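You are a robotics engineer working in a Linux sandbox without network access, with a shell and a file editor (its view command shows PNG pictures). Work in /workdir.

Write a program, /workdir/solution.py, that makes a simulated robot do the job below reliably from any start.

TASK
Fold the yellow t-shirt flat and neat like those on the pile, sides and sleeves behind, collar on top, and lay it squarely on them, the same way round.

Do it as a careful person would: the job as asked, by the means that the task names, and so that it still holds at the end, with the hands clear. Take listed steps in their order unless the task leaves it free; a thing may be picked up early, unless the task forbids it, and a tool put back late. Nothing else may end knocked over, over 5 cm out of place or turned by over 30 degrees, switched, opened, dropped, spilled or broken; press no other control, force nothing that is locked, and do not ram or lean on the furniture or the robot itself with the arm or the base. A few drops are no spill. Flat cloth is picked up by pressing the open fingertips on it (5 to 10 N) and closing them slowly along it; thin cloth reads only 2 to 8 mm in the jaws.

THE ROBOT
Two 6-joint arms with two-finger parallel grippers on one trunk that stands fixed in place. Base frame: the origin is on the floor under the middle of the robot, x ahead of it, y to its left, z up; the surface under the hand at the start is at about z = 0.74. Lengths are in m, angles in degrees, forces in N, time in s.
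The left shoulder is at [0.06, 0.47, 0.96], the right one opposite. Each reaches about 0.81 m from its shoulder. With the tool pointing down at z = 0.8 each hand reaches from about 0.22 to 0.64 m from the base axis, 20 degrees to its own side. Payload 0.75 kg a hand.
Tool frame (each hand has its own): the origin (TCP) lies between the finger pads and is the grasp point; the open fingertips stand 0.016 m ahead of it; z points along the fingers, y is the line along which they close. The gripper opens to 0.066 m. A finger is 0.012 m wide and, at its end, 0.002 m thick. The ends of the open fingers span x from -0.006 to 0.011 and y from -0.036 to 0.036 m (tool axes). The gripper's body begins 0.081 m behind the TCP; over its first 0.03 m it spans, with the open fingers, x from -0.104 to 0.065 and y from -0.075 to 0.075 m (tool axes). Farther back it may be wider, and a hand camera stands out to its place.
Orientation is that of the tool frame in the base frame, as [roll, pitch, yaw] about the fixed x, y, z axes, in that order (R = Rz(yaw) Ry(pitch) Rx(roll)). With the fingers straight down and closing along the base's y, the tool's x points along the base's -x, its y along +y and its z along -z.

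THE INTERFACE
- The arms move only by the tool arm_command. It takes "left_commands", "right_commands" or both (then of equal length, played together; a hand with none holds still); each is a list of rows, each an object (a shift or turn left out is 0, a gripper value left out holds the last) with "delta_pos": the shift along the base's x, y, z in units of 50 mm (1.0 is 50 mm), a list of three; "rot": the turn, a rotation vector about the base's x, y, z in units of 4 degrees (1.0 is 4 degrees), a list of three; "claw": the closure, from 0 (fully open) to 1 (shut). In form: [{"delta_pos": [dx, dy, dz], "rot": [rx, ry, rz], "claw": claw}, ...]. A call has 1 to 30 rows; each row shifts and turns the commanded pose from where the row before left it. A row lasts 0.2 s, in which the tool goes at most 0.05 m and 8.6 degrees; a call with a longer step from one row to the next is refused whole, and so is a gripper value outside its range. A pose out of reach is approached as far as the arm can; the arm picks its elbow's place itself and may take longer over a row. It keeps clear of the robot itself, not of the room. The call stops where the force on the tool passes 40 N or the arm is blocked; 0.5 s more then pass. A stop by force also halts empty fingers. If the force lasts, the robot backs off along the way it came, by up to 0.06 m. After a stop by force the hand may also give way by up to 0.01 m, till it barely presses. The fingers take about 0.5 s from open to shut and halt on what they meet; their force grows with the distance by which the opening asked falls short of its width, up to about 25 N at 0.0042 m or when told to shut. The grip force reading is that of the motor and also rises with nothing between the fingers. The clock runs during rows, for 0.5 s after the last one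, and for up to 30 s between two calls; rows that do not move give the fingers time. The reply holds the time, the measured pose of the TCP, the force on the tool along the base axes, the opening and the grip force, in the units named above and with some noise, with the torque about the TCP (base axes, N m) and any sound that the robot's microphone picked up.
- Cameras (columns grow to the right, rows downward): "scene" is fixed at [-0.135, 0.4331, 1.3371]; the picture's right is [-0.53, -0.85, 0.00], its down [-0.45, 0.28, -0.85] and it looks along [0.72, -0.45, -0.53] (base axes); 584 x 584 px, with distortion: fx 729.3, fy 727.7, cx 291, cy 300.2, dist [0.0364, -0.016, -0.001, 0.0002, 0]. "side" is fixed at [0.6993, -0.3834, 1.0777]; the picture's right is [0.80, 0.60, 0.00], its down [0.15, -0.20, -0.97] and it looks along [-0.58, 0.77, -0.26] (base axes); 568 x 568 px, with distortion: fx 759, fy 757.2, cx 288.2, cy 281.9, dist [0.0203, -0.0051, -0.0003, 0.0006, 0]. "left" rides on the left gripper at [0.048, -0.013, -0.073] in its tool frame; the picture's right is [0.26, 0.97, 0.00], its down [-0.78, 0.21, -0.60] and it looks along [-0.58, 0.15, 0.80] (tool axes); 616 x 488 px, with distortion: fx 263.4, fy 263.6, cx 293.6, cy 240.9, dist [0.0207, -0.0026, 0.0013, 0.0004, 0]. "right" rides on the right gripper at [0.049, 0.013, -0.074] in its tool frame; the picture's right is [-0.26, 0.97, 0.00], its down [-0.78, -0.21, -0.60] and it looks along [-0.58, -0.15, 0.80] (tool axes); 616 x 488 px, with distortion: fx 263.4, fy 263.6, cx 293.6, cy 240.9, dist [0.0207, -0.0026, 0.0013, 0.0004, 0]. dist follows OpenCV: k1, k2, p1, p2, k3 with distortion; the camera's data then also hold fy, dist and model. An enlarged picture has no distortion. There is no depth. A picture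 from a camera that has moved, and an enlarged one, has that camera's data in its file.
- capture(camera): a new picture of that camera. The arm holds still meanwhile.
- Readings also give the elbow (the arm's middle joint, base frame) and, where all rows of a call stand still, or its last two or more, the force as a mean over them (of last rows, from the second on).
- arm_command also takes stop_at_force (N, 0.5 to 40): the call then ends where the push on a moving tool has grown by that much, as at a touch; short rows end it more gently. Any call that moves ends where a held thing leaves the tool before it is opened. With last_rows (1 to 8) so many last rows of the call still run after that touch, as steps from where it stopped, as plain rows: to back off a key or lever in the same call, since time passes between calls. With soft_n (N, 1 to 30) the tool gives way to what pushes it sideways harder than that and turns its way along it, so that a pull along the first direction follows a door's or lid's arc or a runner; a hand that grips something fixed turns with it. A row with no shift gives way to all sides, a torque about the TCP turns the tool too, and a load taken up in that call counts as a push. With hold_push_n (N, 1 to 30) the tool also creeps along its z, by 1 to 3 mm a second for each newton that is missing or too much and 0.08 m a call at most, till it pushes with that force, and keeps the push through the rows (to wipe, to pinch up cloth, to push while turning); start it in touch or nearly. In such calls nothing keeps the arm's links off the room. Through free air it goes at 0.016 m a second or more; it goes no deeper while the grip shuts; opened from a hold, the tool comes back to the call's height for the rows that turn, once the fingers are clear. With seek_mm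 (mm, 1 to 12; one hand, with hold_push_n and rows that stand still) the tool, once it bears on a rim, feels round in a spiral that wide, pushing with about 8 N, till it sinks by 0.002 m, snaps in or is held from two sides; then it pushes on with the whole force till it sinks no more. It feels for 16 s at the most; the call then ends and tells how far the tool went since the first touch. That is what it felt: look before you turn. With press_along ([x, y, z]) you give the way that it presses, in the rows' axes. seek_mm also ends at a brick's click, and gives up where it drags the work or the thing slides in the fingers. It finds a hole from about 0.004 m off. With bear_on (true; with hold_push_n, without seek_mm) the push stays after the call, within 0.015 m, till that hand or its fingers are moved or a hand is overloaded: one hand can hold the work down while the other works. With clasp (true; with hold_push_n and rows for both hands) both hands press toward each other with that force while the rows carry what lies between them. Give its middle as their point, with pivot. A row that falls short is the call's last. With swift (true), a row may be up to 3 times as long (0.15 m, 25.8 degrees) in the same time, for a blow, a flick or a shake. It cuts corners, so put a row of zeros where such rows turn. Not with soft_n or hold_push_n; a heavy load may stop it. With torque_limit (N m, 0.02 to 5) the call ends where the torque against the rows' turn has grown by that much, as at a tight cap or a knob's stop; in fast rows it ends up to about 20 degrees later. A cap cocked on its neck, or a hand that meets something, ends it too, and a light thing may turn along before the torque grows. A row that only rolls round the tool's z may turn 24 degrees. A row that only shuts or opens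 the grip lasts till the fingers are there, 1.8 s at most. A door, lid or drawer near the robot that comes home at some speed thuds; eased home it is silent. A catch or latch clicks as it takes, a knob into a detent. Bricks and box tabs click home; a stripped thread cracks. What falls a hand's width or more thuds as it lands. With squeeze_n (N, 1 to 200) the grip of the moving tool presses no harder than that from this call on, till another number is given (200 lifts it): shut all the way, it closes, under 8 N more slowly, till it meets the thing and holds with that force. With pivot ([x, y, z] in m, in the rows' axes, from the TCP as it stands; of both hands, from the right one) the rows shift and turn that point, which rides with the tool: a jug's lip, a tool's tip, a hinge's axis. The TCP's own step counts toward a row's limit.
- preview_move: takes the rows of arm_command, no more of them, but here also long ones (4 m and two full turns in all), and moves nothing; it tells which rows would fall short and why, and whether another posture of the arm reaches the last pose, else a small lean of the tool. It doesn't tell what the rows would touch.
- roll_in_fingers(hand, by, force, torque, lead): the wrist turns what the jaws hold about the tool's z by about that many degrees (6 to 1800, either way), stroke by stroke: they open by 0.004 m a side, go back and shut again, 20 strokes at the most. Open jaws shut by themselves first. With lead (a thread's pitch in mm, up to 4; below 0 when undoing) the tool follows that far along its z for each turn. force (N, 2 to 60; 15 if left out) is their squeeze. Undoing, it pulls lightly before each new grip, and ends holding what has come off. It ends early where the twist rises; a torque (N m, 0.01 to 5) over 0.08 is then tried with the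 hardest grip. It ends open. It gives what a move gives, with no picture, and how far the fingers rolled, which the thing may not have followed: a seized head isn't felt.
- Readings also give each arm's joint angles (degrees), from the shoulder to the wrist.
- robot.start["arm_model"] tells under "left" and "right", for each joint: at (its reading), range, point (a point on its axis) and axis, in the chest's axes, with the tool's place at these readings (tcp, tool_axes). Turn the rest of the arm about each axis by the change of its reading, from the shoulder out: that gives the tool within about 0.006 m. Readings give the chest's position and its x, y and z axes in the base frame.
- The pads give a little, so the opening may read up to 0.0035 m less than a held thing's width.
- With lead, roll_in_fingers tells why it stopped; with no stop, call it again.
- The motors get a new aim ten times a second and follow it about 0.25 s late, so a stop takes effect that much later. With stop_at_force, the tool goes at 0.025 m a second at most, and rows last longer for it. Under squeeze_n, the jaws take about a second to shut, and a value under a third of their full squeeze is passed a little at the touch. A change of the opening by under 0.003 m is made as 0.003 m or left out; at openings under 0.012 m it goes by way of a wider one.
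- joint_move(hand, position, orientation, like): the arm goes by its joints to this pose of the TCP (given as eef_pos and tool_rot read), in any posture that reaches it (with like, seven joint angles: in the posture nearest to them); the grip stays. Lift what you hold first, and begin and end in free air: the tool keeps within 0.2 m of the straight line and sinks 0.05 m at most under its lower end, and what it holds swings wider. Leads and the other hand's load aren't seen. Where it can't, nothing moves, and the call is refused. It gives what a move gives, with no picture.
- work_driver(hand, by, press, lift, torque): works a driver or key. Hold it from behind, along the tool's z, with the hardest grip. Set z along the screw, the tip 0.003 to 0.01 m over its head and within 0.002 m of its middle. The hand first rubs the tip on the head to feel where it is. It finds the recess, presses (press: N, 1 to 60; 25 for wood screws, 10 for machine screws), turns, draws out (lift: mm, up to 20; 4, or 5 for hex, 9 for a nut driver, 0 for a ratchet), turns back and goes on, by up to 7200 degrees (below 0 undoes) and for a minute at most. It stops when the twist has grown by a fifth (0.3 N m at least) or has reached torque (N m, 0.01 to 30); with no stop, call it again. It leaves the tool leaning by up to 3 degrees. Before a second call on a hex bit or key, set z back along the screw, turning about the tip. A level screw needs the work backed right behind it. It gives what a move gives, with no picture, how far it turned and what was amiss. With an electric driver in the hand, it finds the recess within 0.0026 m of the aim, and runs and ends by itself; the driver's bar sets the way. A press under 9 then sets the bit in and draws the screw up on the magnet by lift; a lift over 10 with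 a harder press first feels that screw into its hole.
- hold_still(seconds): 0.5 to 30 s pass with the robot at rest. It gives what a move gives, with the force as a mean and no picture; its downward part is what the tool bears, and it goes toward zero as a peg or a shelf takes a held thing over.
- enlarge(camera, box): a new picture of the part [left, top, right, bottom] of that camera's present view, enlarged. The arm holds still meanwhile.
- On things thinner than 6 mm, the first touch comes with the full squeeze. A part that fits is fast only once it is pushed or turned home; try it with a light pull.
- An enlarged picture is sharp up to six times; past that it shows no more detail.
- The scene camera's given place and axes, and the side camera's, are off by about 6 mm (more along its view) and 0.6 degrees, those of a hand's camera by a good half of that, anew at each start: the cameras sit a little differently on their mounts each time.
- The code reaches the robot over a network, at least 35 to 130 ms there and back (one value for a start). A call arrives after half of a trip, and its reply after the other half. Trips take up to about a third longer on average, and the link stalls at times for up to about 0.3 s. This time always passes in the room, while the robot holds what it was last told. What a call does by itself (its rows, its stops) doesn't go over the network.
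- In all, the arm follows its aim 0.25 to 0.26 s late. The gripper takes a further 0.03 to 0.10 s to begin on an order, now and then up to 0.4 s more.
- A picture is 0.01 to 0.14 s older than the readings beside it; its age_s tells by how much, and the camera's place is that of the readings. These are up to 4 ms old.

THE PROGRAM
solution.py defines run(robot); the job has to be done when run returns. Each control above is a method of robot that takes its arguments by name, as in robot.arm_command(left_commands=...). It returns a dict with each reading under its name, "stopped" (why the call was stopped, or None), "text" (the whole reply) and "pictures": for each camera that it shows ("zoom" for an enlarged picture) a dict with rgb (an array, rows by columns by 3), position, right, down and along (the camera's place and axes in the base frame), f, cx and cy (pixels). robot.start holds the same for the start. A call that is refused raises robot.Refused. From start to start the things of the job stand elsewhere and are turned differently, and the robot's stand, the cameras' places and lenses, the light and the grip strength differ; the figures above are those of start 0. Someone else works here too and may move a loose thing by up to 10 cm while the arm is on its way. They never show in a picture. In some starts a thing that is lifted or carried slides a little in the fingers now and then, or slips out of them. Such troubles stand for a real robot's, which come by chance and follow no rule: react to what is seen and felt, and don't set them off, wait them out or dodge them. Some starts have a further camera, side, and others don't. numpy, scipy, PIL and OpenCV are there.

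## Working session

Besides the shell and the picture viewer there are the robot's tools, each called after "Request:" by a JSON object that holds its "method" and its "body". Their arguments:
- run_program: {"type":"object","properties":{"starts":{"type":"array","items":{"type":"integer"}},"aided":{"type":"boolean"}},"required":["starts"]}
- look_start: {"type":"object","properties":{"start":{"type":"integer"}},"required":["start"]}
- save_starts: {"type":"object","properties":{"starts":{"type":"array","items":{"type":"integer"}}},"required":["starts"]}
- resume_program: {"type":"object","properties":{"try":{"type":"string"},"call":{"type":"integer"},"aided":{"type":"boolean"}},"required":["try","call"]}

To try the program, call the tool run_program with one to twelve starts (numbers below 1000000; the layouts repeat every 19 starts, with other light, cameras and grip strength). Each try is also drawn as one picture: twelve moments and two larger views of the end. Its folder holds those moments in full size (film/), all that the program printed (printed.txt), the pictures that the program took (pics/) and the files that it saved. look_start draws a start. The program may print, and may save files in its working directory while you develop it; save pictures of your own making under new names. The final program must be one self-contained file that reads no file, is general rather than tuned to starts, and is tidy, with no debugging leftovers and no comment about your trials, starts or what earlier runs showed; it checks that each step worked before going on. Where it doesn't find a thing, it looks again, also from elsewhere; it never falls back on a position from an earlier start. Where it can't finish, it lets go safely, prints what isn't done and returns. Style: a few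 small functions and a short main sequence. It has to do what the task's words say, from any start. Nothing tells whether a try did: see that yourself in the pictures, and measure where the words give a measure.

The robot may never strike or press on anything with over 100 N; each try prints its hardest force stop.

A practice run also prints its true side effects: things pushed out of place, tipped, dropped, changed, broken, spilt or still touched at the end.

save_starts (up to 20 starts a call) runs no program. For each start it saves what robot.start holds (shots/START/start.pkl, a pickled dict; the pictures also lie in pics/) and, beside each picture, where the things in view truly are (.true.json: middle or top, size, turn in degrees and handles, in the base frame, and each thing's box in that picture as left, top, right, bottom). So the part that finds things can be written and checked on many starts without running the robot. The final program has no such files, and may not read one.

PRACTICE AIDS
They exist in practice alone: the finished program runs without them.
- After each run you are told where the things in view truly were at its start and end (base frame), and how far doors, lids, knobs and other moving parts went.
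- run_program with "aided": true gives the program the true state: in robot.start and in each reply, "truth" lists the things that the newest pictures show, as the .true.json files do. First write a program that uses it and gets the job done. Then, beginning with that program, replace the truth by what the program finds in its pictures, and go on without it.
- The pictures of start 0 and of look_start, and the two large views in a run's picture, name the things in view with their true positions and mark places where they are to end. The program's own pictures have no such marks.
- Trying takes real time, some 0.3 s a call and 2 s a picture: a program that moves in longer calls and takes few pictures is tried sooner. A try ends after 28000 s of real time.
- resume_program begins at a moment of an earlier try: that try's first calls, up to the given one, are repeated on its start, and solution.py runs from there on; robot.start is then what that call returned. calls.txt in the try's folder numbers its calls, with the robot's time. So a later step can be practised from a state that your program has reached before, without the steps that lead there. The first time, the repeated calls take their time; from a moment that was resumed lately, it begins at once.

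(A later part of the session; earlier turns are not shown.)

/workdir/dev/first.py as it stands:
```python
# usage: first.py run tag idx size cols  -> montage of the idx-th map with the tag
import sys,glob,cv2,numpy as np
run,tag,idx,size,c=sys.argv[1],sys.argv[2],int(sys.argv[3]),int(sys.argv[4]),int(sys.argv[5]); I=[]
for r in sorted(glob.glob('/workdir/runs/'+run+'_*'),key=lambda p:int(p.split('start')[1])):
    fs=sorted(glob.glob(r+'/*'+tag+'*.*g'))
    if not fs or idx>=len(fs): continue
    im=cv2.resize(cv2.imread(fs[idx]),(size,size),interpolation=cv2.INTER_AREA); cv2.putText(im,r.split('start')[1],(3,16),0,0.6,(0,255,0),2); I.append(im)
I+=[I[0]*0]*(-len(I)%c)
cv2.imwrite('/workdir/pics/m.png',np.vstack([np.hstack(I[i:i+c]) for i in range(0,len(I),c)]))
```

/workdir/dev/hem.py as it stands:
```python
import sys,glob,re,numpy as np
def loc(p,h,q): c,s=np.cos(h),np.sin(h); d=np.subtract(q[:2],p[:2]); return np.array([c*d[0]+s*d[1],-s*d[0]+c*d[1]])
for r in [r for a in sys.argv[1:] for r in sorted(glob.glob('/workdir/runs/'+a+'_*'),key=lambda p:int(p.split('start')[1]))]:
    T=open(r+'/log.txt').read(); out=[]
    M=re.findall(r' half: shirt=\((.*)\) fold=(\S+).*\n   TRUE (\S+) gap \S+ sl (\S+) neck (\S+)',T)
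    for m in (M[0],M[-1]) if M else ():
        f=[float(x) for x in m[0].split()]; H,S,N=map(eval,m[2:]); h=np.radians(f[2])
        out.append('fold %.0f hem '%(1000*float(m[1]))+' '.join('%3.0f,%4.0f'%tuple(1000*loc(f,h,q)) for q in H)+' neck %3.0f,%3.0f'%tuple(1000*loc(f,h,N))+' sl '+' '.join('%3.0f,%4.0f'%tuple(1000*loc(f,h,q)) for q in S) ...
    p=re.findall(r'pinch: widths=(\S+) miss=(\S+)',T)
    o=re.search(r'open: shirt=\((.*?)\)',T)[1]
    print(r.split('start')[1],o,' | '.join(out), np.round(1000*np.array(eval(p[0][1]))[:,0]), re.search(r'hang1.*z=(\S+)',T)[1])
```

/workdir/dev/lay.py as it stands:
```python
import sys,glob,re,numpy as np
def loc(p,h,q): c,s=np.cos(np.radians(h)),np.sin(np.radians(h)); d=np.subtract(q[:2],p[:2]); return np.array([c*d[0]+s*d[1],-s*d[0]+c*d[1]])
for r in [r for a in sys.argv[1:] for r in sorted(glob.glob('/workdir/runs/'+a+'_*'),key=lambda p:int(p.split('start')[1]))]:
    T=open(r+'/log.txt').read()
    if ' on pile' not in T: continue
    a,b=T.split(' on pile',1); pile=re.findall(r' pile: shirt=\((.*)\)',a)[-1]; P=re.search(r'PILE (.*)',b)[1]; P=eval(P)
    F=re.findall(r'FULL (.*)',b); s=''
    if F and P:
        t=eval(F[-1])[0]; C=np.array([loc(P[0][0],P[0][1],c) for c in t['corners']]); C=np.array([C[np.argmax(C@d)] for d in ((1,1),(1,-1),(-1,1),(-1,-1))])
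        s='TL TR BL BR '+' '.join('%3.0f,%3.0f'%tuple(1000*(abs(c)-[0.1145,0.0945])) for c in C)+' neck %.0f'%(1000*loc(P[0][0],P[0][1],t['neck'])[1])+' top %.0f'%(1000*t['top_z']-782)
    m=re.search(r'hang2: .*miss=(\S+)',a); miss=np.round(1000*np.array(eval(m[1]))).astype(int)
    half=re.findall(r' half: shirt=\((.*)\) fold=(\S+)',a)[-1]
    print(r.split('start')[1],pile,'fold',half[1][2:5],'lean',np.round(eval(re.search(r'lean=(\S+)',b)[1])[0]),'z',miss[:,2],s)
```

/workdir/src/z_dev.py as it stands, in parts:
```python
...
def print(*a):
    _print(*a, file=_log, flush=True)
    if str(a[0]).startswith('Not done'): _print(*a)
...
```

```bash
cd /workdir; python dev/lay.py 042; for r in runs/042_*; do echo ${r#*start} $(grep -E " result:" $r/log.txt | sed -n 2p | grep -o "length.*") $(grep " offset" $r/log.txt | tail -1 | grep -o "at=.*"); done; grep -vE "TRUE|FULL" runs/042_start59/log.txt | tail -45 | cut -c1-220; python dev/first.py 042 result 1 330 4
```

```text
58 0.417 -0.119 -20.8 fold 205 lean [35. -9.] z [-15 -18] TL TR BL BR -17, 11  -7, -5  -2, -6 -13,  6 neck -4 top 27
59 0.386 -0.125 -18.2 fold 212 lean [ 34. -12.] z [-14 -14] TL TR BL BR -27,  7 -19,  5   1,-21  -1, 19 neck -3 top 28
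60 0.395 -0.122 -15.7 fold 212 lean [ 35. -15.] z [-16 -19] TL TR BL BR -23, 15 -17,  0   1, -5  -3,  6 neck -7 top 27
61 0.416 -0.130 -24.6 fold 207 lean [36. -7.] z [-14 -17] TL TR BL BR -16,  4 -31, 10  -1, -5   8,  1 neck -9 top 28
62 0.416 -0.118 -16.5 fold 204 lean [ 36. -14.] z [-19 -20] TL TR BL BR -39, 15 -25, -1  28,-12  13,  6 neck 5 top 26
63 0.407 -0.121 -22.7 fold 211 lean [35. -8.] z [-16 -17] TL TR BL BR -28, 15 -20, -1   6, -5   3,  1 neck -8 top 26
64 0.378 -0.114 -17.9 fold 214 lean [ 32. -10.] z [-12 -19] TL TR BL BR -30, 12 -19, -6   8,  4  -0, -6 neck -1 top 26
67 0.375 -0.119 -20.6 fold 223 lean [33. -8.] z [-15 -16] TL TR BL BR -18, 10 -20, -4  -7,  5  -6,  8 neck -4 top 29
70 0.397 -0.126 -16.1 fold 209 lean [ 35. -15.] z [-15 -18] TL TR BL BR -23, 11 -18,  3   2, -1   2,  3 neck -11 top 26
72 0.419 -0.123 -20.5 fold 219 lean [ 37. -10.] z [-14 -20] TL TR BL BR -17,  9 -17, -1  -3,  1 -14,  4 neck -6 top 27
74 0.429 -0.122 -16.9 fold 217 lean [ 38. -15.] z [-17 -21] TL TR BL BR -29, 15 -15, -2  -4,-10  -5,  4 neck 6 top 27
75 0.409 -0.117 -17.9 fold 209 lean [ 35. -12.] z [-14 -18] TL TR BL BR -23, 18  -7, -6  -5,-16  -7,  3 neck -1 top 28
58 length=0.2357 width=0.204 at=[0.0061,0.0005] turn=2.6577 corners=[[-0.0076,0.0124],[0.0018,0.0024],[0.0141,0.0015],[0.0046,0.0134]]
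59 length=0.2403 width=0.1981 at=[-0.0031,-0.0089] turn=4.5581 corners=[[0.0005,0.0227],[0.0162,-0.0142],[0.0101,0.0036],[-0.0057,0.0049]]
60 length=0.2359 width=0.2033 at=[0.0,0.0008] turn=2.2776 corners=[[-0.0007,0.011],[0.0074,0.0032],[0.0074,0.0016],[-0.0007,0.0126]]
61 length=0.2376 width=0.2067 at=[-0.0017,-0.0036] turn=-1.1706 corners=[[0.0081,0.01],[0.0039,0.0077],[0.0004,0.0149],[0.0047,0.0028]]
62 length=0.2413 width=0.2094 at=[-0.0129,-0.0003] turn=4.6654 corners=[[0.0101,0.02],[0.0272,-0.0002],[0.0013,0.0003],[-0.0157,0.0194]]
63 length=0.2325 width=0.2022 at=[-0.0046,0.0031] turn=0.6228 corners=[[0.0053,0.0048],[0.0074,0.0084],[-0.0018,0.0023],[-0.0039,0.0109]]
64 length=0.2326 width=0.2049 at=[-0.0037,0.0064] turn=2.1618 corners=[[0.0016,0.0059],[0.0093,0.0099],[0.0018,-0.0029],[-0.0059,0.0186]]
67 length=0.2321 width=0.2118 at=[0.0041,0.0009] turn=1.3839 corners=[[-0.0051,0.0133],[-0.0,0.0094],[0.0082,0.0077],[0.0031,0.015]]
70 length=0.2356 width=0.2069 at=[-0.0029,-0.0024] turn=1.0168 corners=[[0.0043,0.0134],[0.008,0.0045],[0.0022,0.0092],[-0.0014,0.0086]]
72 length=0.2341 width=0.2018 at=[0.0035,0.0018] turn=2.0991 corners=[[-0.0047,0.0088],[0.0027,0.0038],[0.0096,0.0003],[0.0022,0.0124]]
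74 length=0.2337 width=0.2029 at=[-0.0002,-0.0014] turn=4.1177 corners=[[-0.005,0.0165],[0.0096,-0.0031],[0.0091,-0.0003],[-0.0055,0.0137]]
75 length=0.2394 width=0.2013 at=[0.0073,0.0034] turn=3.7257 corners=[[-0.0089,0.0103],[0.0042,0.0016],[0.0188,-0.0053],[0.0057,0.0171]]
#102 t109 pile: shirt=(0.386 -0.125 -18.2) length=0.2213 width=0.1814
   PILE [([0.39, -0.124], -19.0)]
#111 t114 half: shirt=(0.405 0.477 -82.6) fold=0.2122 misfit=0.0181 area=0.0773
#120 t129 pinch: widths=[0.0082,0.0065] miss=[[0.0033,-0.0029,0.0041],[0.0025,0.0075,-0.0027]]
#121 t134 hang2: widths=[0.0074,0.0061] miss=[[0.0103,0.0046,-0.0135],[-0.0002,0.0049,-0.0143]] lean=[56.4546,5.8087]
#124 t141 on pile: widths=[0.0072,0.0053] lean=[[34.2019,-12.3474],[-6.0,15.0]]
#133 t152 result: shirt=(0.382 -0.132 -15.3) length=0.2383 width=0.1973
   PILE [([0.39, -0.124], -19.0), ([0.388, -0.127], -19.0)]
#133 t152 offset: at=[-0.0015,-0.0081] turn=2.9197 corners=[[0.0009,0.0182],[0.011,-0.0102],[0.0081,0.0061],[-0.002,0.002]]
#140 t163 result: shirt=(0.380 -0.133 -13.7) length=0.2403 width=0.1981
   PILE [([0.39, -0.124], -19.0), ([0.388, -0.127], -19.0)]
#140 t163 offset: at=[-0.0031,-0.0089] turn=4.5581 corners=[[0.0005,0.0227],[0.0162,-0.0142],[0.0101,0.0036],[-0.0057,0.0049]]
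#146 t167 result: shirt=(0.380 -0.133 -13.6) length=0.2393 width=0.198
   PILE [([0.39, -0.124], -19.0), ([0.388, -0.127], -19.0)]
#146 t167 plan: cost=7.8429 arcs=[[-0.0,-1.0,0.0909,4.4994],[-0.0,-1.0,0.35,19.5732]]
#147 t169 push: hand=1.0 ahead=[-0.0,-1.0] far=0.0909 aside=0.0 turn=4.4994 goal=(0.361 -0.213 -13.7)
#153 t177 z0: z=0.0166
#155 t179 z: z=0.0169 lag=0.0006 f=[-6.0,10.0,9.0]
   NOTE stopped in row 3 (left hand): the force on the tool passed its limit at 40 N #156 [[0.427, -0.015, 0.768]]
#156 t180 again: stopped in row 3 (left hand): the force on the tool passed its limit at 40 N (the readings are from after the stop); the commanded pose is now the measured one:
#163 t189 result: shirt=(0.380 -0.133 -13.6) length=0.2416 width=0.1983
   PILE [([0.39, -0.124], -19.0), ([0.388, -0.127], -19.0)]
#163 t189 plan: cost=7.8547 arcs=[[-0.0,-1.0,0.0915,4.6858],[-0.0,-1.0,0.35,18.0273]]
#164 t192 push: hand=1.0 ahead=[-0.0,-1.0] far=0.0915 aside=0.0 turn=4.6858 goal=(0.361 -0.213 -13.4)
#169 t199 z0: z=0.0159
#171 t201 z: z=0.0155 lag=0.0025 f=[-4.0,7.0,5.0]
   NOTE stopped in row 3 (left hand): the force on the tool passed its limit at 40 N #172 [[0.42, -0.029, 0.768]]
#172 t202 again: stopped in row 3 (left hand): the force on the tool passed its limit at 40 N (the readings are from after the stop); the commanded pose is now the measured one:
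#179 t211 result: shirt=(0.378 -0.138 -12.7) length=0.2394 width=0.1975
   PILE [([0.388, -0.13], -18.0), ([0.387, -0.134], -18.0)]
#179 t211 plan: cost=7.8261 arcs=[[-0.0,-1.0,0.0856,4.107],[-0.0,-1.0,0.35,18.0253]]
#180 t214 push: hand=1.0 ahead=[-0.0,-1.0] far=0.0856 aside=0.0 turn=4.107 goal=(0.361 -0.213 -13.2)
#185 t221 z0: z=0.0156
#187 t222 z: z=0.0157 lag=0.0027 f=[-7.0,11.0,12.0]
   NOTE stopped in row 3 (left hand): the force on the tool passed its limit at 40 N #188 [[0.428, -0.012, 0.768]]
#188 t224 again: stopped in row 3 (left hand): the force on the tool passed its limit at 40 N (the readings are from after the stop); the commanded pose is now the measured one:
#195 t232 result: shirt=(0.378 -0.138 -12.5) length=0.24 width=0.1976
   PILE [([0.388, -0.13], -18.0), ([0.387, -0.134], -18.0)]
#195 t232 plan: cost=7.8266 arcs=[[-0.0,-1.0,0.0853,3.7772],[-0.0,-1.0,0.35,17.8513]]
#196 t235 push: hand=1.0 ahead=[-0.0,-1.0] far=0.0853 aside=0.0 turn=3.7772 goal=(0.361 -0.213 -13.3)
#201 t242 z0: z=0.0155
   NOTE stopped in row 1 (left hand): the force on the tool passed its limit at 40 N #203 [[0.423, 0.002, 0.768]]
#203 t244 again: stopped in row 1 (left hand): the force on the tool passed its limit at 40 N (the readings are from after the stop); the commanded pose is now the measured one:
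Not done: return pile, as stopped in row 1 (left hand): the force on the tool passed its limit at 40 N (the readings are from after the stop); the commanded pose is now the measured one.
wall 1254
```

View /workdir/pics/m.png

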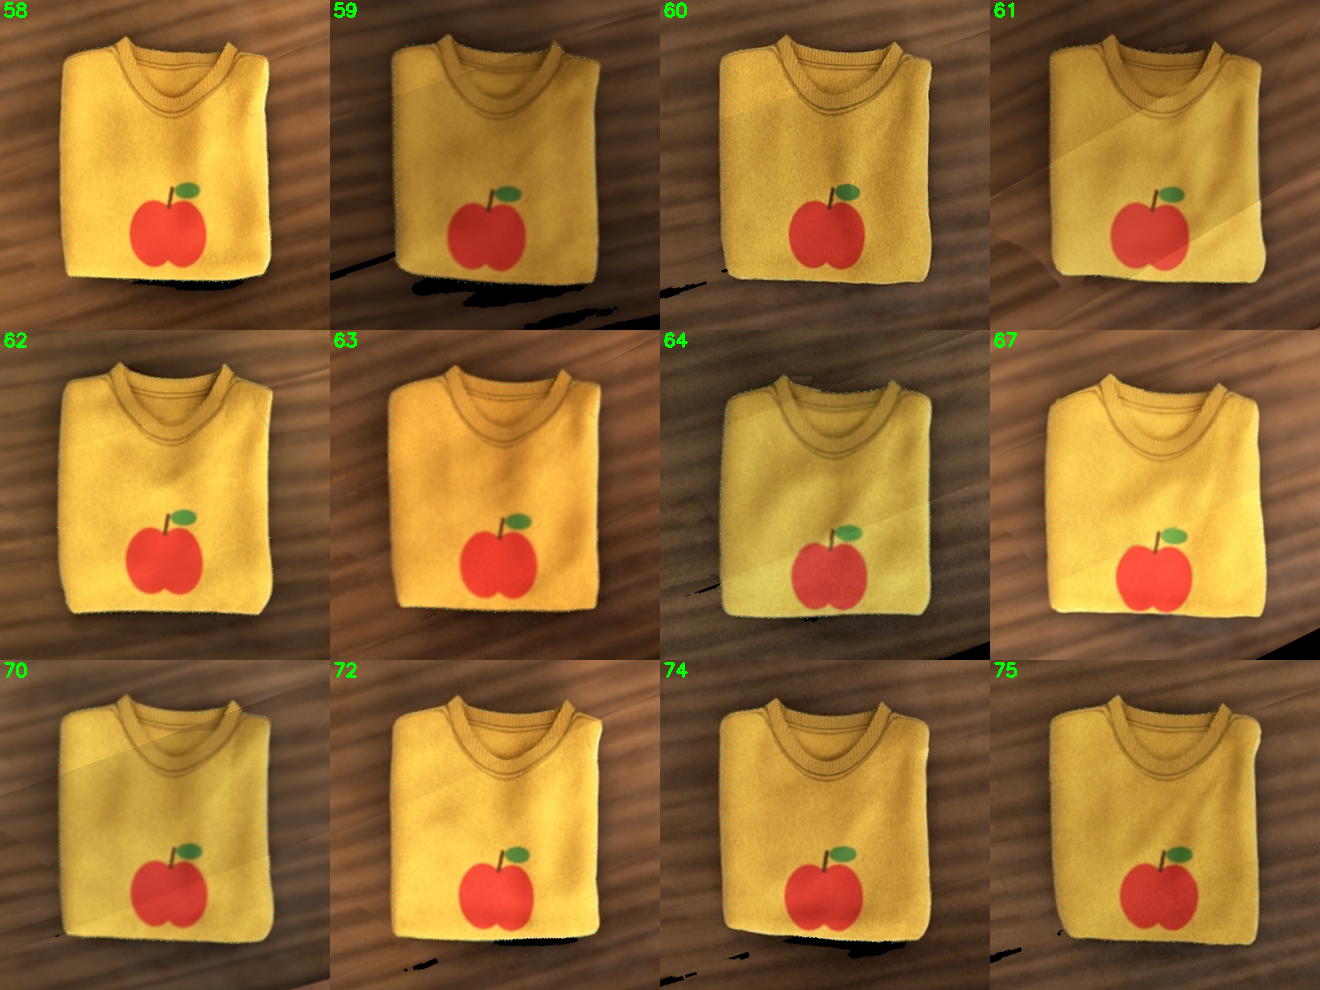

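```bash
cd /workdir; ls runs/042_start59/film; grep ERR runs/042_start59/log.txt; python dev/pushes.py 042 | cut -c1-150 | grep -E "==|L\("; grep -h "half:" runs/042_start59/log.txt; python - <<'E'
import cv2,glob,numpy as np
fs=sorted(glob.glob('/workdir/runs/042_start59/film/*.png'))[-4:]
I=[cv2.resize(cv2.imread(f),(600,600)) for f in fs]
I+= [cv2.resize(cv2.imread(f),(600,600)) for f in sorted(glob.glob('/workdir/runs/042_start59/map*half*'))[-2:]]
cv2.imwrite('/workdir/pics/m.png',np.vstack([np.hstack(I[:3]),np.hstack(I[3:6])]))
E
```

```text
00_0s.png
01_22s.png
02_39s.png
03_57s.png
04_75s.png
05_91s.png
06_103s.png
07_129s.png
08_158s.png
09_187s.png
10_221s.png
11_248s.png
   ERR [[0.0039,-0.027,-0.0504,-0.0005,0.0006,0.0005,0.0005,0.0014,0.0014,0.0055],[0.0063,0.0005,0.0066,-0.0371,-0.0006,-0.0005,0.0008,-0.004,0.0011,0.0004]]
== 58 (1)
   L(0,-1) 0.13/+38 T5: 5 -1 0 18 8 l38 | err [(15, -2, 1), (13, 12, -4)]
== 59 (2)
   L(0,-1) 0.09/ +4 T17: 0 !!row 3  40 N #156 [[0.427, -0.015, 0.768]] | err [(29, 89, -5), (27, 86, -5)]
   L(0,-1) 0.09/ +5 T16: -0 !!row 3  40 N #172 [[0.42, -0.029, 0.768]] | err [(27, 83, -5), (26, 79, -5)]
   L(0,-1) 0.09/ +4 T16: 0 !!row 3  40 N #188 [[0.428, -0.012, 0.768]] | err [(27, 83, -5), (26, 79, -5)]
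== 60 (3)
   L(0,-1) 0.13/+37 T11: 2 2 2 1 0 l36 | err [(7, 12, -2), (8, 9, -2)]
== 61 (4)
   L(0,-1) 0.09/+25 T8: 8 -0 8 13 l28 | err [(13, 10, -2), (19, 9, -3)]
== 62 (5)
   L(0,-1) 0.13/+37 T6: 6 5 8 10 10 l37 | err [(19, 13, 0), (17, 17, -2)]
== 63 (6)
   L(0,-1) 0.14/+40 T7: 6 1 1 15 4 l37 | err [(11, 12, 0), (19, 17, -2)]
== 64 (7)
   L(0,-1) 0.08/ +9 T3: 7 6 6 7 l22 | err [(7, 0, 2), (5, 0, -3)]
== 67 (10)
   L(0,-1) 0.09/ +8 T4: 5 7 9 10 l27 | err [(7, 2, -1), (5, -1, -2)]
== 70 (13)
   L(0,-1) 0.12/+34 T6: 5 6 4 10 l34 | err [(4, 8, -3), (6, 11, -5)]
== 72 (15)
   L(0,-1) 0.13/+35 T11: 1 0 4 3 2 l36 | err [(5, 10, -2), (6, 11, -2)]
== 74 (17)
   L(0,-1) 0.12/+36 T11: 3 -1 3 5 6 l38 | err [(5, 6, -2), (6, 6, -3)]
== 75 (18)
   L(0,-1) 0.13/+39 T12: 1 -0 -0 3 6 l37 | err [(5, 10, -3), (14, 10, -3)]
#34 t36 half: shirt=(0.098 0.098 0.2) fold=0.2117 misfit=0.0108 area=0.0826
#53 t57 half: shirt=(0.404 0.479 -82.1) fold=0.2144 misfit=0.0171 area=0.0773
#111 t114 half: shirt=(0.405 0.477 -82.6) fold=0.2122 misfit=0.0181 area=0.0773
```

View /workdir/pics/m.png

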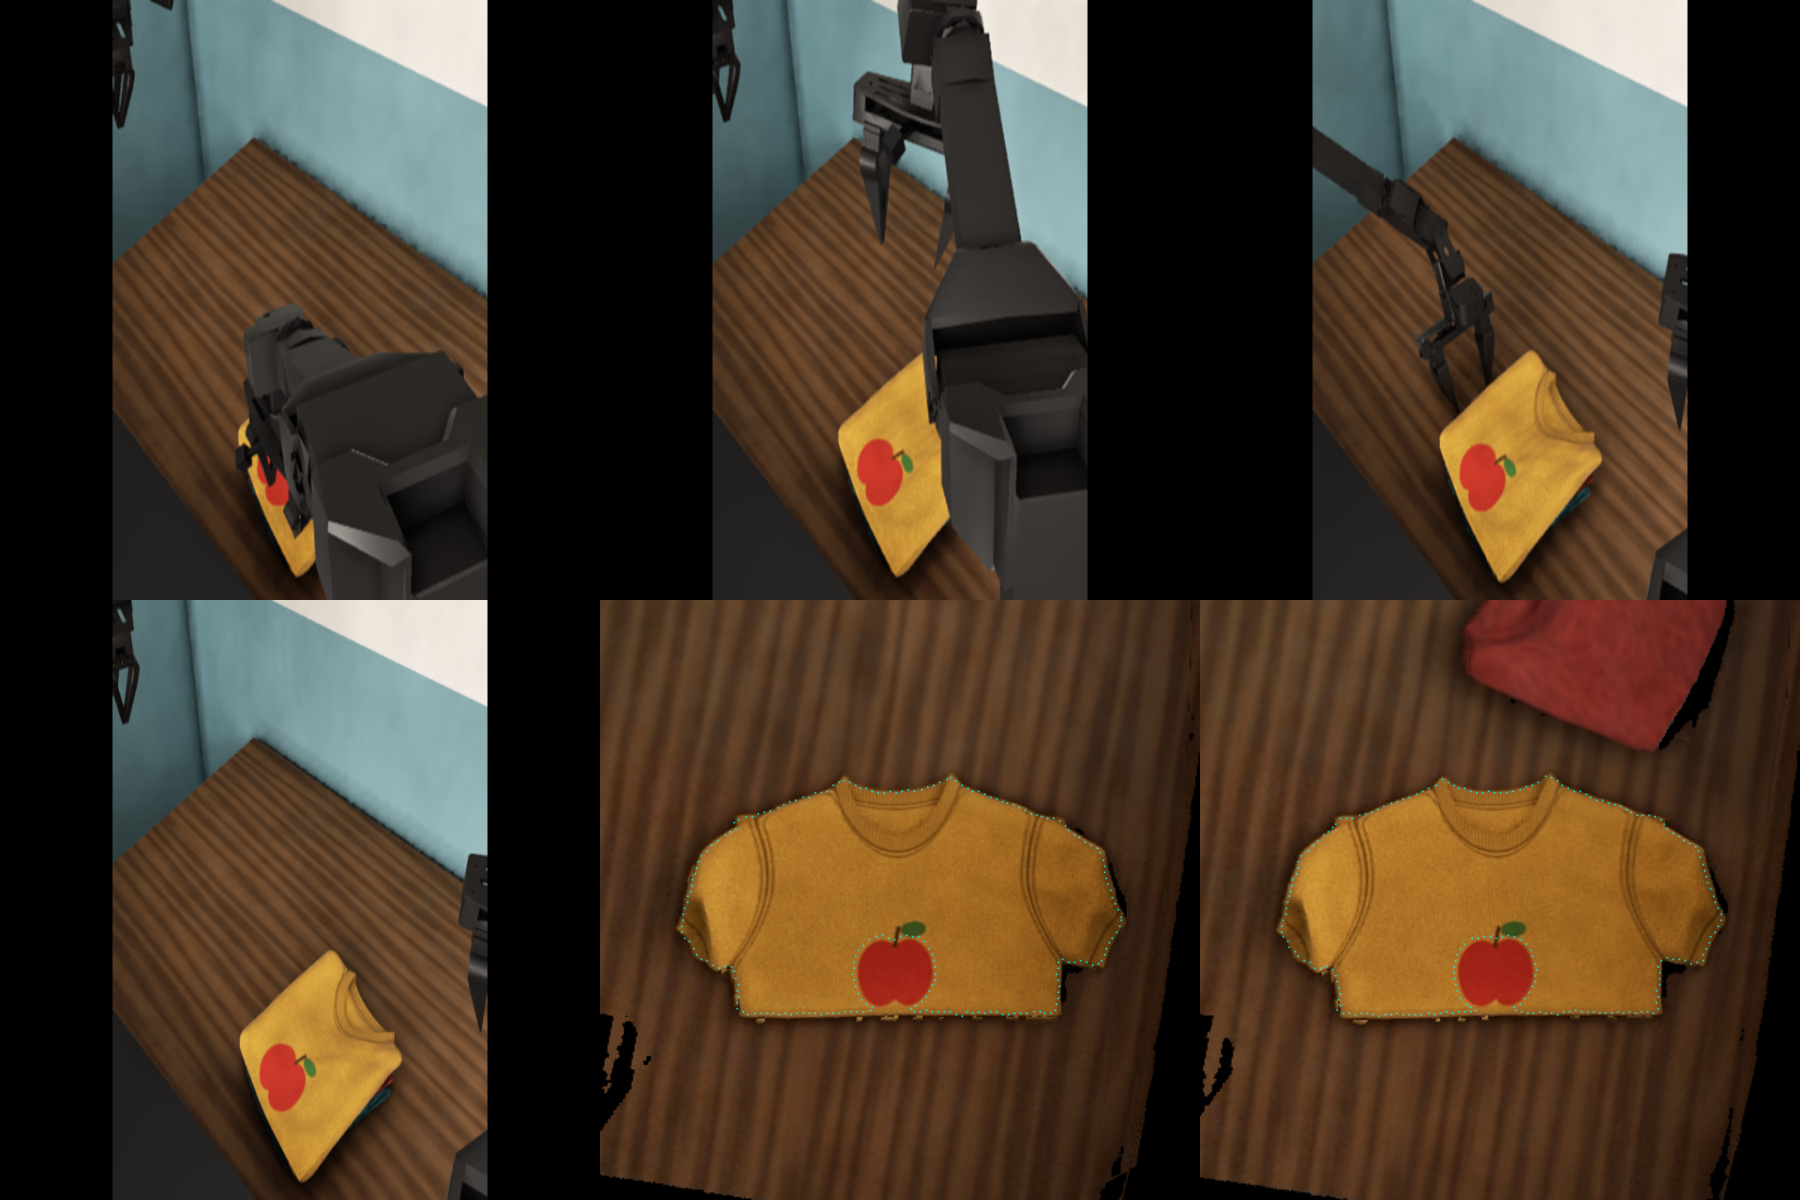

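```bash
cd /workdir; python dev/hem.py 042; grep -E "ERR|pinch|hang2|on pile|pile:|PILE" runs/042_start62/log.txt | head -14| cut -c1-200; for r in runs/042_* runs/032_*; do echo ${r#*start} $(grep "pinch:" $r/log.txt | tail -1 | grep -o "widths.*") $(grep hang2 $r/log.txt | grep -o "miss=[^ ]*"); done; python dev/first.py 042 half -1 330 4
```

```text
58 0.253 0.115 -20.4 fold 206 hem 402, 158 397,-158 neck 435,  1 sl 324,-183 326, 178 | fold 206 hem 401, 153 394,-162 neck 432, -3 sl 322,-187 318, 179 [4. 3.] [0.9845,0.9974]
59 0.224 -0.050 -8.3 fold 212 hem 412, 169 409,-160 neck 439,  6 sl 334,-181 331, 186 | fold 212 hem 404, 170 402,-158 neck 431, 10 sl 329,-181 315, 190 [5. 4.] [0.9831,0.9965]
60 0.240 0.034 3.2 fold 212 hem 412, 157 393,-172 neck 437, -3 sl 323,-193 330, 171 | fold 212 hem 408, 158 390,-166 neck 436, -1 sl 328,-190 324, 170 [1. 3.] [1.0002,0.9742]
61 0.216 0.091 -4.3 fold 206 hem 404, 168 404,-157 neck 439,  3 sl 331,-185 321, 173 | fold 207 hem 401, 167 399,-159 neck 432,  1 sl 325,-187 313, 177 [5. 4.] [0.9996,0.9953]
62 0.225 -0.029 -7.5 fold 201 hem 394, 164 389,-165 neck 439, -1 sl 340,-193 323, 178 | fold 205 hem 399, 164 386,-165 neck 439, -2 sl 339,-196 323, 183 [5. 2.] [0.9831,0.9967]
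63 0.216 -0.064 1.8 fold 210 hem 398, 166 404,-157 neck 434,  3 sl 334,-181 315, 179 | fold 211 hem 396, 161 398,-166 neck 431, -5 sl 330,-186 310, 173 [2. 3.] [1.0004,0.9965]
64 0.240 0.126 -12.5 fold 225 hem 431, 156 402,-169 neck 435, -9 sl 321,-186 341, 168 | fold 214 hem 412, 161 412,-165 neck 431, -3 sl 337,-188 319, 167 [3. 6.] [0.9991,0.9959]
67 0.194 0.100 4.2 fold 225 hem 430, 155 392,-166 neck 434,-12 sl 307,-204 332, 165 | fold 223 hem 429, 169 402,-148 neck 439,  3 sl 322,-195 328, 174 [6. 4.] [1.0013,0.9778]
70 0.211 -0.022 -1.8 fold 210 hem 403, 170 406,-157 neck 435,  3 sl 330,-180 324, 181 | fold 209 hem 401, 166 400,-161 neck 432, -3 sl 328,-183 318, 178 [6. 2.] [0.9993,0.9947]
72 0.255 -0.142 21.5 fold 225 hem 424, 167 399,-162 neck 437, -9 sl 316,-180 342, 184 | fold 220 hem 408, 170 408,-156 neck 435, -3 sl 330,-181 320, 182 [6. 2.] [0.998,0.9958]
74 0.252 0.114 -22.1 fold 218 hem 425, 136 405,-173 neck 436, -5 sl 334,-187 320, 170 | fold 217 hem 421, 141 410,-170 neck 436, -1 sl 341,-185 312, 175 [5. 5.] [0.9833,0.9952]
75 0.238 0.081 3.8 fold 210 hem 404, 165 397,-163 neck 434,  2 sl 318,-184 326, 170 | fold 210 hem 405, 157 395,-172 neck 432, -8 sl 318,-192 326, 166 [2. 3.] [1.0003,0.9759]
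   ERR [[-0.0147,-0.0364,0.024,0.0469,-0.0008,-0.0021,-0.0002,0.0011,-0.0018,-0.0034],[0.0144,0.0062,-0.0587,-0.0026,0.0008,0.0021,-0.0037,0.0014,-0.0025,-0.0009]]
#22 t22 pinch: widths=[0.0032,0.004] miss=[[0.0047,-0.0035,-0.0013],[0.0023,0.0013,-0.0018]]
#63 t65 pile: shirt=(0.515 -0.498 9.9) length=0.2172 width=0.1785
   PILE [([0.525, -0.506], 9.0), ([0.524, -0.498], 6.0)]
#82 t87 pile: shirt=(0.441 -0.303 33.5) length=0.2161 width=0.1779
   PILE [([0.45, -0.308], 33.0), ([0.45, -0.315], 32.0)]
#102 t110 pile: shirt=(0.416 -0.118 -16.5) length=0.2173 width=0.1788
   PILE [([0.424, -0.124], -17.0), ([0.421, -0.129], -17.0)]
#121 t127 pinch: widths=[0.0061,0.0063] miss=[[0.0054,-0.0022,-0.001],[0.0005,0.0052,0.001]]
#122 t132 hang2: widths=[0.0057,0.0053] miss=[[0.0079,0.0065,-0.0194],[0.0016,0.0116,-0.0204]] lean=[57.5396,11.121]
#125 t139 on pile: widths=[0.0056,0.0051] lean=[[35.7109,-13.7164],[-6.0,15.0]]
   PILE [([0.424, -0.124], -17.0), ([0.421, -0.129], -17.0)]
   PILE [([0.424, -0.124], -17.0), ([0.421, -0.129], -17.0)]
#141 t160 again: the yellow t-shirt doesn't lie squarely on the pile:
58 widths=[0.0068,0.0065] miss=[[0.0036,-0.0028,0.0004],[0.0045,0.0069,-0.0055]] miss=[[0.0058,0.0052,-0.0151],[0.001,0.0066,-0.0175]]
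59 widths=[0.0082,0.0065] miss=[[0.0033,-0.0029,0.0041],[0.0025,0.0075,-0.0027]] miss=[[0.0103,0.0046,-0.0135],[-0.0002,0.0049,-0.0143]]
60 widths=[0.0061,0.007] miss=[[0.0023,-0.001,0.001],[0.0031,0.0076,-0.0006]] miss=[[0.0013,0.0024,-0.0162],[0.0028,0.0072,-0.0192]]
61 widths=[0.0066,0.0063] miss=[[0.0039,-0.0014,-0.0001],[0.0007,0.007,0.0027]] miss=[[0.0055,0.0072,-0.0143],[0.0008,0.0056,-0.0167]]
62 widths=[0.0061,0.0063] miss=[[0.0054,-0.0022,-0.001],[0.0005,0.0052,0.001]] miss=[[0.0079,0.0065,-0.0194],[0.0016,0.0116,-0.0204]]
63 widths=[0.0067,0.0059] miss=[[0.0047,-0.0034,0.0013],[0.0018,0.0067,0.0013]] miss=[[0.0015,0.007,-0.0157],[-0.0024,0.0084,-0.0173]]
64 widths=[0.0063,0.0065] miss=[[0.004,-0.0022,-0.0002],[0.0017,0.0067,0.0002]] miss=[[-0.0011,0.0037,-0.0117],[0.0028,0.0052,-0.0188]]
67 widths=[0.0077,0.0083] miss=[[0.0013,-0.0006,-0.0005],[0.0023,0.0072,-0.0001]] miss=[[0.002,0.001,-0.0153],[0.0034,0.0084,-0.016]]
70 widths=[0.007,0.0074] miss=[[0.0021,-0.0015,0.0014],[0.0048,0.0063,0.0005]] miss=[[0.0009,0.004,-0.0154],[0.0004,0.0078,-0.0183]]
72 widths=[0.0039,0.0062] miss=[[0.0009,-0.0006,0.0018],[0.0046,0.0053,-0.0036]] miss=[[0.0028,0.0045,-0.0143],[0.0011,0.0028,-0.0203]]
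74 widths=[0.0065,0.0065] miss=[[0.0013,0.0003,0.002],[0.0012,0.0062,-0.0035]] miss=[[0.0093,0.0018,-0.0174],[0.0,0.0106,-0.0214]]
75 widths=[0.0048,0.0065] miss=[[0.0052,-0.0029,0.0019],[0.0014,0.0054,-0.0025]] miss=[[0.0094,0.0064,-0.0136],[0.0076,0.01,-0.0182]]
39 widths=[0.0066,0.0063] miss=[[0.0013,-0.0014,-0.0004],[0.004,0.0073,-0.0048]] miss=[[0.0044,0.0008,-0.0148],[0.0029,0.0114,-0.0215]]
41 widths=[0.0065,0.0078] miss=[[0.005,-0.0025,0.0011],[0.0015,0.0073,-0.0007]] miss=[[-0.0006,0.0035,-0.0148],[0.001,0.0064,-0.0181]]
42 widths=[0.007,0.0062] miss=[[0.0007,-0.0012,0.0007],[0.0031,0.0062,0.0021]] miss=[[0.0032,0.0004,-0.0119],[0.0063,0.0061,-0.0174]]
44 widths=[0.0061,0.0065] miss=[[0.0022,-0.0014,0.0001],[0.0029,0.0059,-0.0008]] miss=[[0.0009,0.0044,-0.0145],[0.0017,0.0078,-0.0187]]
46 widths=[0.0062,0.0059] miss=[[0.0006,-0.0001,0.001],[0.0024,0.0069,-0.0084]] miss=[[-0.0001,0.0001,-0.0142],[0.0027,0.0065,-0.0176]]
47 widths=[0.0064,0.0053] miss=[[0.0041,-0.0015,-0.0012],[0.0029,0.0061,-0.0027]] miss=[[-0.0014,0.0055,-0.0122],[-0.0025,0.0083,-0.0168]]
48 widths=[0.0051,0.0062] miss=[[0.0034,-0.0003,-0.0006],[0.0001,0.0049,-0.0025]] miss=[[-0.0009,0.0003,-0.0134],[0.0041,0.006,-0.018]]
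50 widths=[0.0055,0.0065] miss=[[0.0034,-0.0031,0.0002],[0.002,0.0074,-0.0027]] miss=[[0.0019,0.002,-0.0146],[0.0027,0.0082,-0.02]]
52 widths=[0.007,0.0061] miss=[[0.0016,-0.001,-0.0002],[0.0038,0.0066,-0.0015]] miss=[[0.0053,0.0024,-0.0142],[0.0065,0.0099,-0.0219]]
54 widths=[0.007,0.0075] miss=[[0.004,-0.0027,0.0035],[0.0023,0.0071,-0.0015]] miss=[[-0.0021,0.002,-0.0141],[0.0028,0.0053,-0.0234]]
56 widths=[0.006,0.0076] miss=[[0.0026,-0.0013,0.0022],[0.0053,0.0047,-0.0017]] miss=[[0.0037,0.0022,-0.0142],[0.003,0.0134,-0.0208]]
57 widths=[0.0053,0.0065] miss=[[0.0041,-0.0018,0.0006],[-0.0003,0.0041,-0.0005]] miss=[[0.0015,0.0048,-0.0116],[0.0045,0.0086,-0.0187]]
```

View /workdir/pics/m.png

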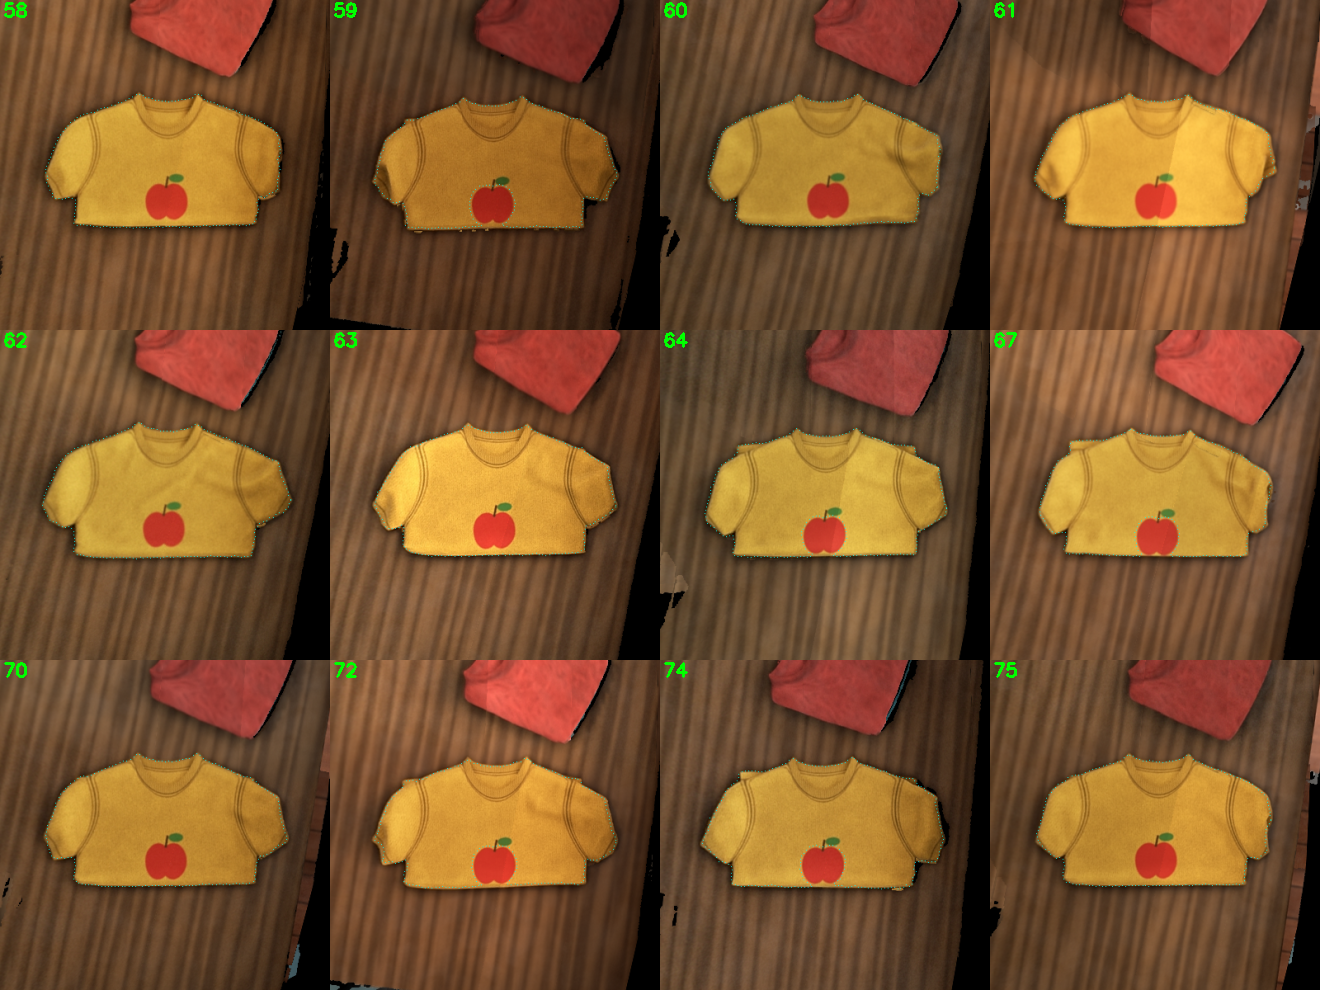

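```bash
cd /workdir; cat > dev/perr.py <<'E'
import sys,glob,re,numpy as np
R=[]
for r in [r for a in sys.argv[1:] for r in sorted(glob.glob('/workdir/runs/'+a+'_*'),key=lambda p:int(p.split('start')[1]))]:
    T=open(r+'/log.txt').read()
    if ' on pile' not in T: continue
    a,b=T.split(' on pile',1); m=re.findall(r' pile: shirt=\((.*)\) length=(\S+) width=(\S+)',a)[-1]; f=[float(x) for x in m[0].split()]; P=eval(re.search(r'PILE (.*)',b)[1])
    o=re.findall(r'offset: at=(\S+) turn=(\S+)',b)[-1]
    e=[1000*(f[0]-P[0][0][0]),1000*(f[1]-P[0][0][1]),f[2]-P[0][1],1000*float(m[1]),1000*float(m[2]),*(1000*np.array(eval(o[0]))),float(o[1])]; R.append(e); print(r.split('start')[1],np.round(e,1))
print('mean',np.round(np.mean(R,0),1)); print('sd',np.round(np.std(R,0),1)); print(np.round(np.corrcoef(np.array(R).T),1))
E
python dev/perr.py 032 042
```

```text
39 [ 0.000e+00  2.000e+00 -1.000e-01  2.185e+02  1.825e+02  1.900e+00
 -6.000e-01  1.500e+00]
41 [ -4.    1.    1.  219.1 180.4   5.1  -1.1  -1.5]
42 [ -5.   -2.    1.6 221.6 181.3  -3.9  -5.7   0.6]
44 [ -4.    2.    0.3 220.8 180.3   3.    3.2  -3.3]
46 [  1.   -2.    0.4 217.8 178.2  10.8   6.9  -2.4]
47 [ -3.    1.    0.6 218.8 179.6   1.9  -0.7  -1.4]
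48 [ -2.    4.    0.9 220.  180.5   4.4 -12.2   0.7]
50 [ -4.    1.    1.1 217.2 178.1   6.7  -8.6   1.3]
52 [ -5.    0.    0.7 217.  179.5   5.8   4.5  -6.4]
54 [-2.000e+00 -1.000e+00 -2.000e-01  2.182e+02  1.812e+02  1.190e+01
  9.100e+00 -7.800e+00]
56 [ -1.    0.    0.4 218.5 181.8   4.6  -2.5   3. ]
57 [ -2.    0.    0.7 218.  180.1  11.3   0.9  -3.4]
58 [ -1.    1.    1.2 216.7 179.7   6.1   0.5   2.7]
59 [ -4.   -1.    0.8 221.3 181.4  -3.1  -8.9   4.6]
60 [ -3.    2.    0.3 219.6 180.7   0.    0.8   2.3]
61 [ -6.    1.    0.4 219.4 179.4  -1.7  -3.6  -1.2]
62 [ -8.    6.    0.5 217.3 178.8 -12.9  -0.3   4.7]
63 [ -2.    0.    0.3 222.4 182.7  -4.6   3.1   0.6]
64 [-3.000e+00  3.000e+00  1.000e-01  2.197e+02  1.799e+02 -3.700e+00
  6.400e+00  2.200e+00]
67 [  0.    2.    0.4 219.5 179.6   4.1   0.9   1.4]
70 [ -1.   -1.    0.9 219.2 180.3  -2.9  -2.4   1. ]
72 [  1.    2.    0.5 219.8 182.5   3.5   1.8   2.1]
74 [-2.000e+00  2.000e+00  1.000e-01  2.184e+02  1.802e+02 -2.000e-01
 -1.400e+00  4.100e+00]
75 [  0.    0.    1.1 218.5 180.6   7.3   3.4   3.7]
mean [ -2.5   1.    0.6 219.1 180.4   2.3  -0.3   0.4]
sd [2.2 1.8 0.4 1.4 1.2 5.7 5.  3.2]
[[ 1.  -0.3 -0.2 -0.   0.3  0.5  0.3  0.1]
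 [-0.3  1.  -0.3 -0.1 -0.1 -0.4 -0.1  0.4]
 [-0.2 -0.3  1.   0.  -0.2  0.  -0.5  0.2]
 [-0.  -0.1  0.   1.   0.6 -0.4 -0.2  0.1]
 [ 0.3 -0.1 -0.2  0.6  1.  -0.1 -0.   0.1]
 [ 0.5 -0.4  0.  -0.4 -0.1  1.   0.3 -0.6]
 [ 0.3 -0.1 -0.5 -0.2 -0.   0.3  1.  -0.4]
 [ 0.1  0.4  0.2  0.1  0.1 -0.6 -0.4  1. ]]
```

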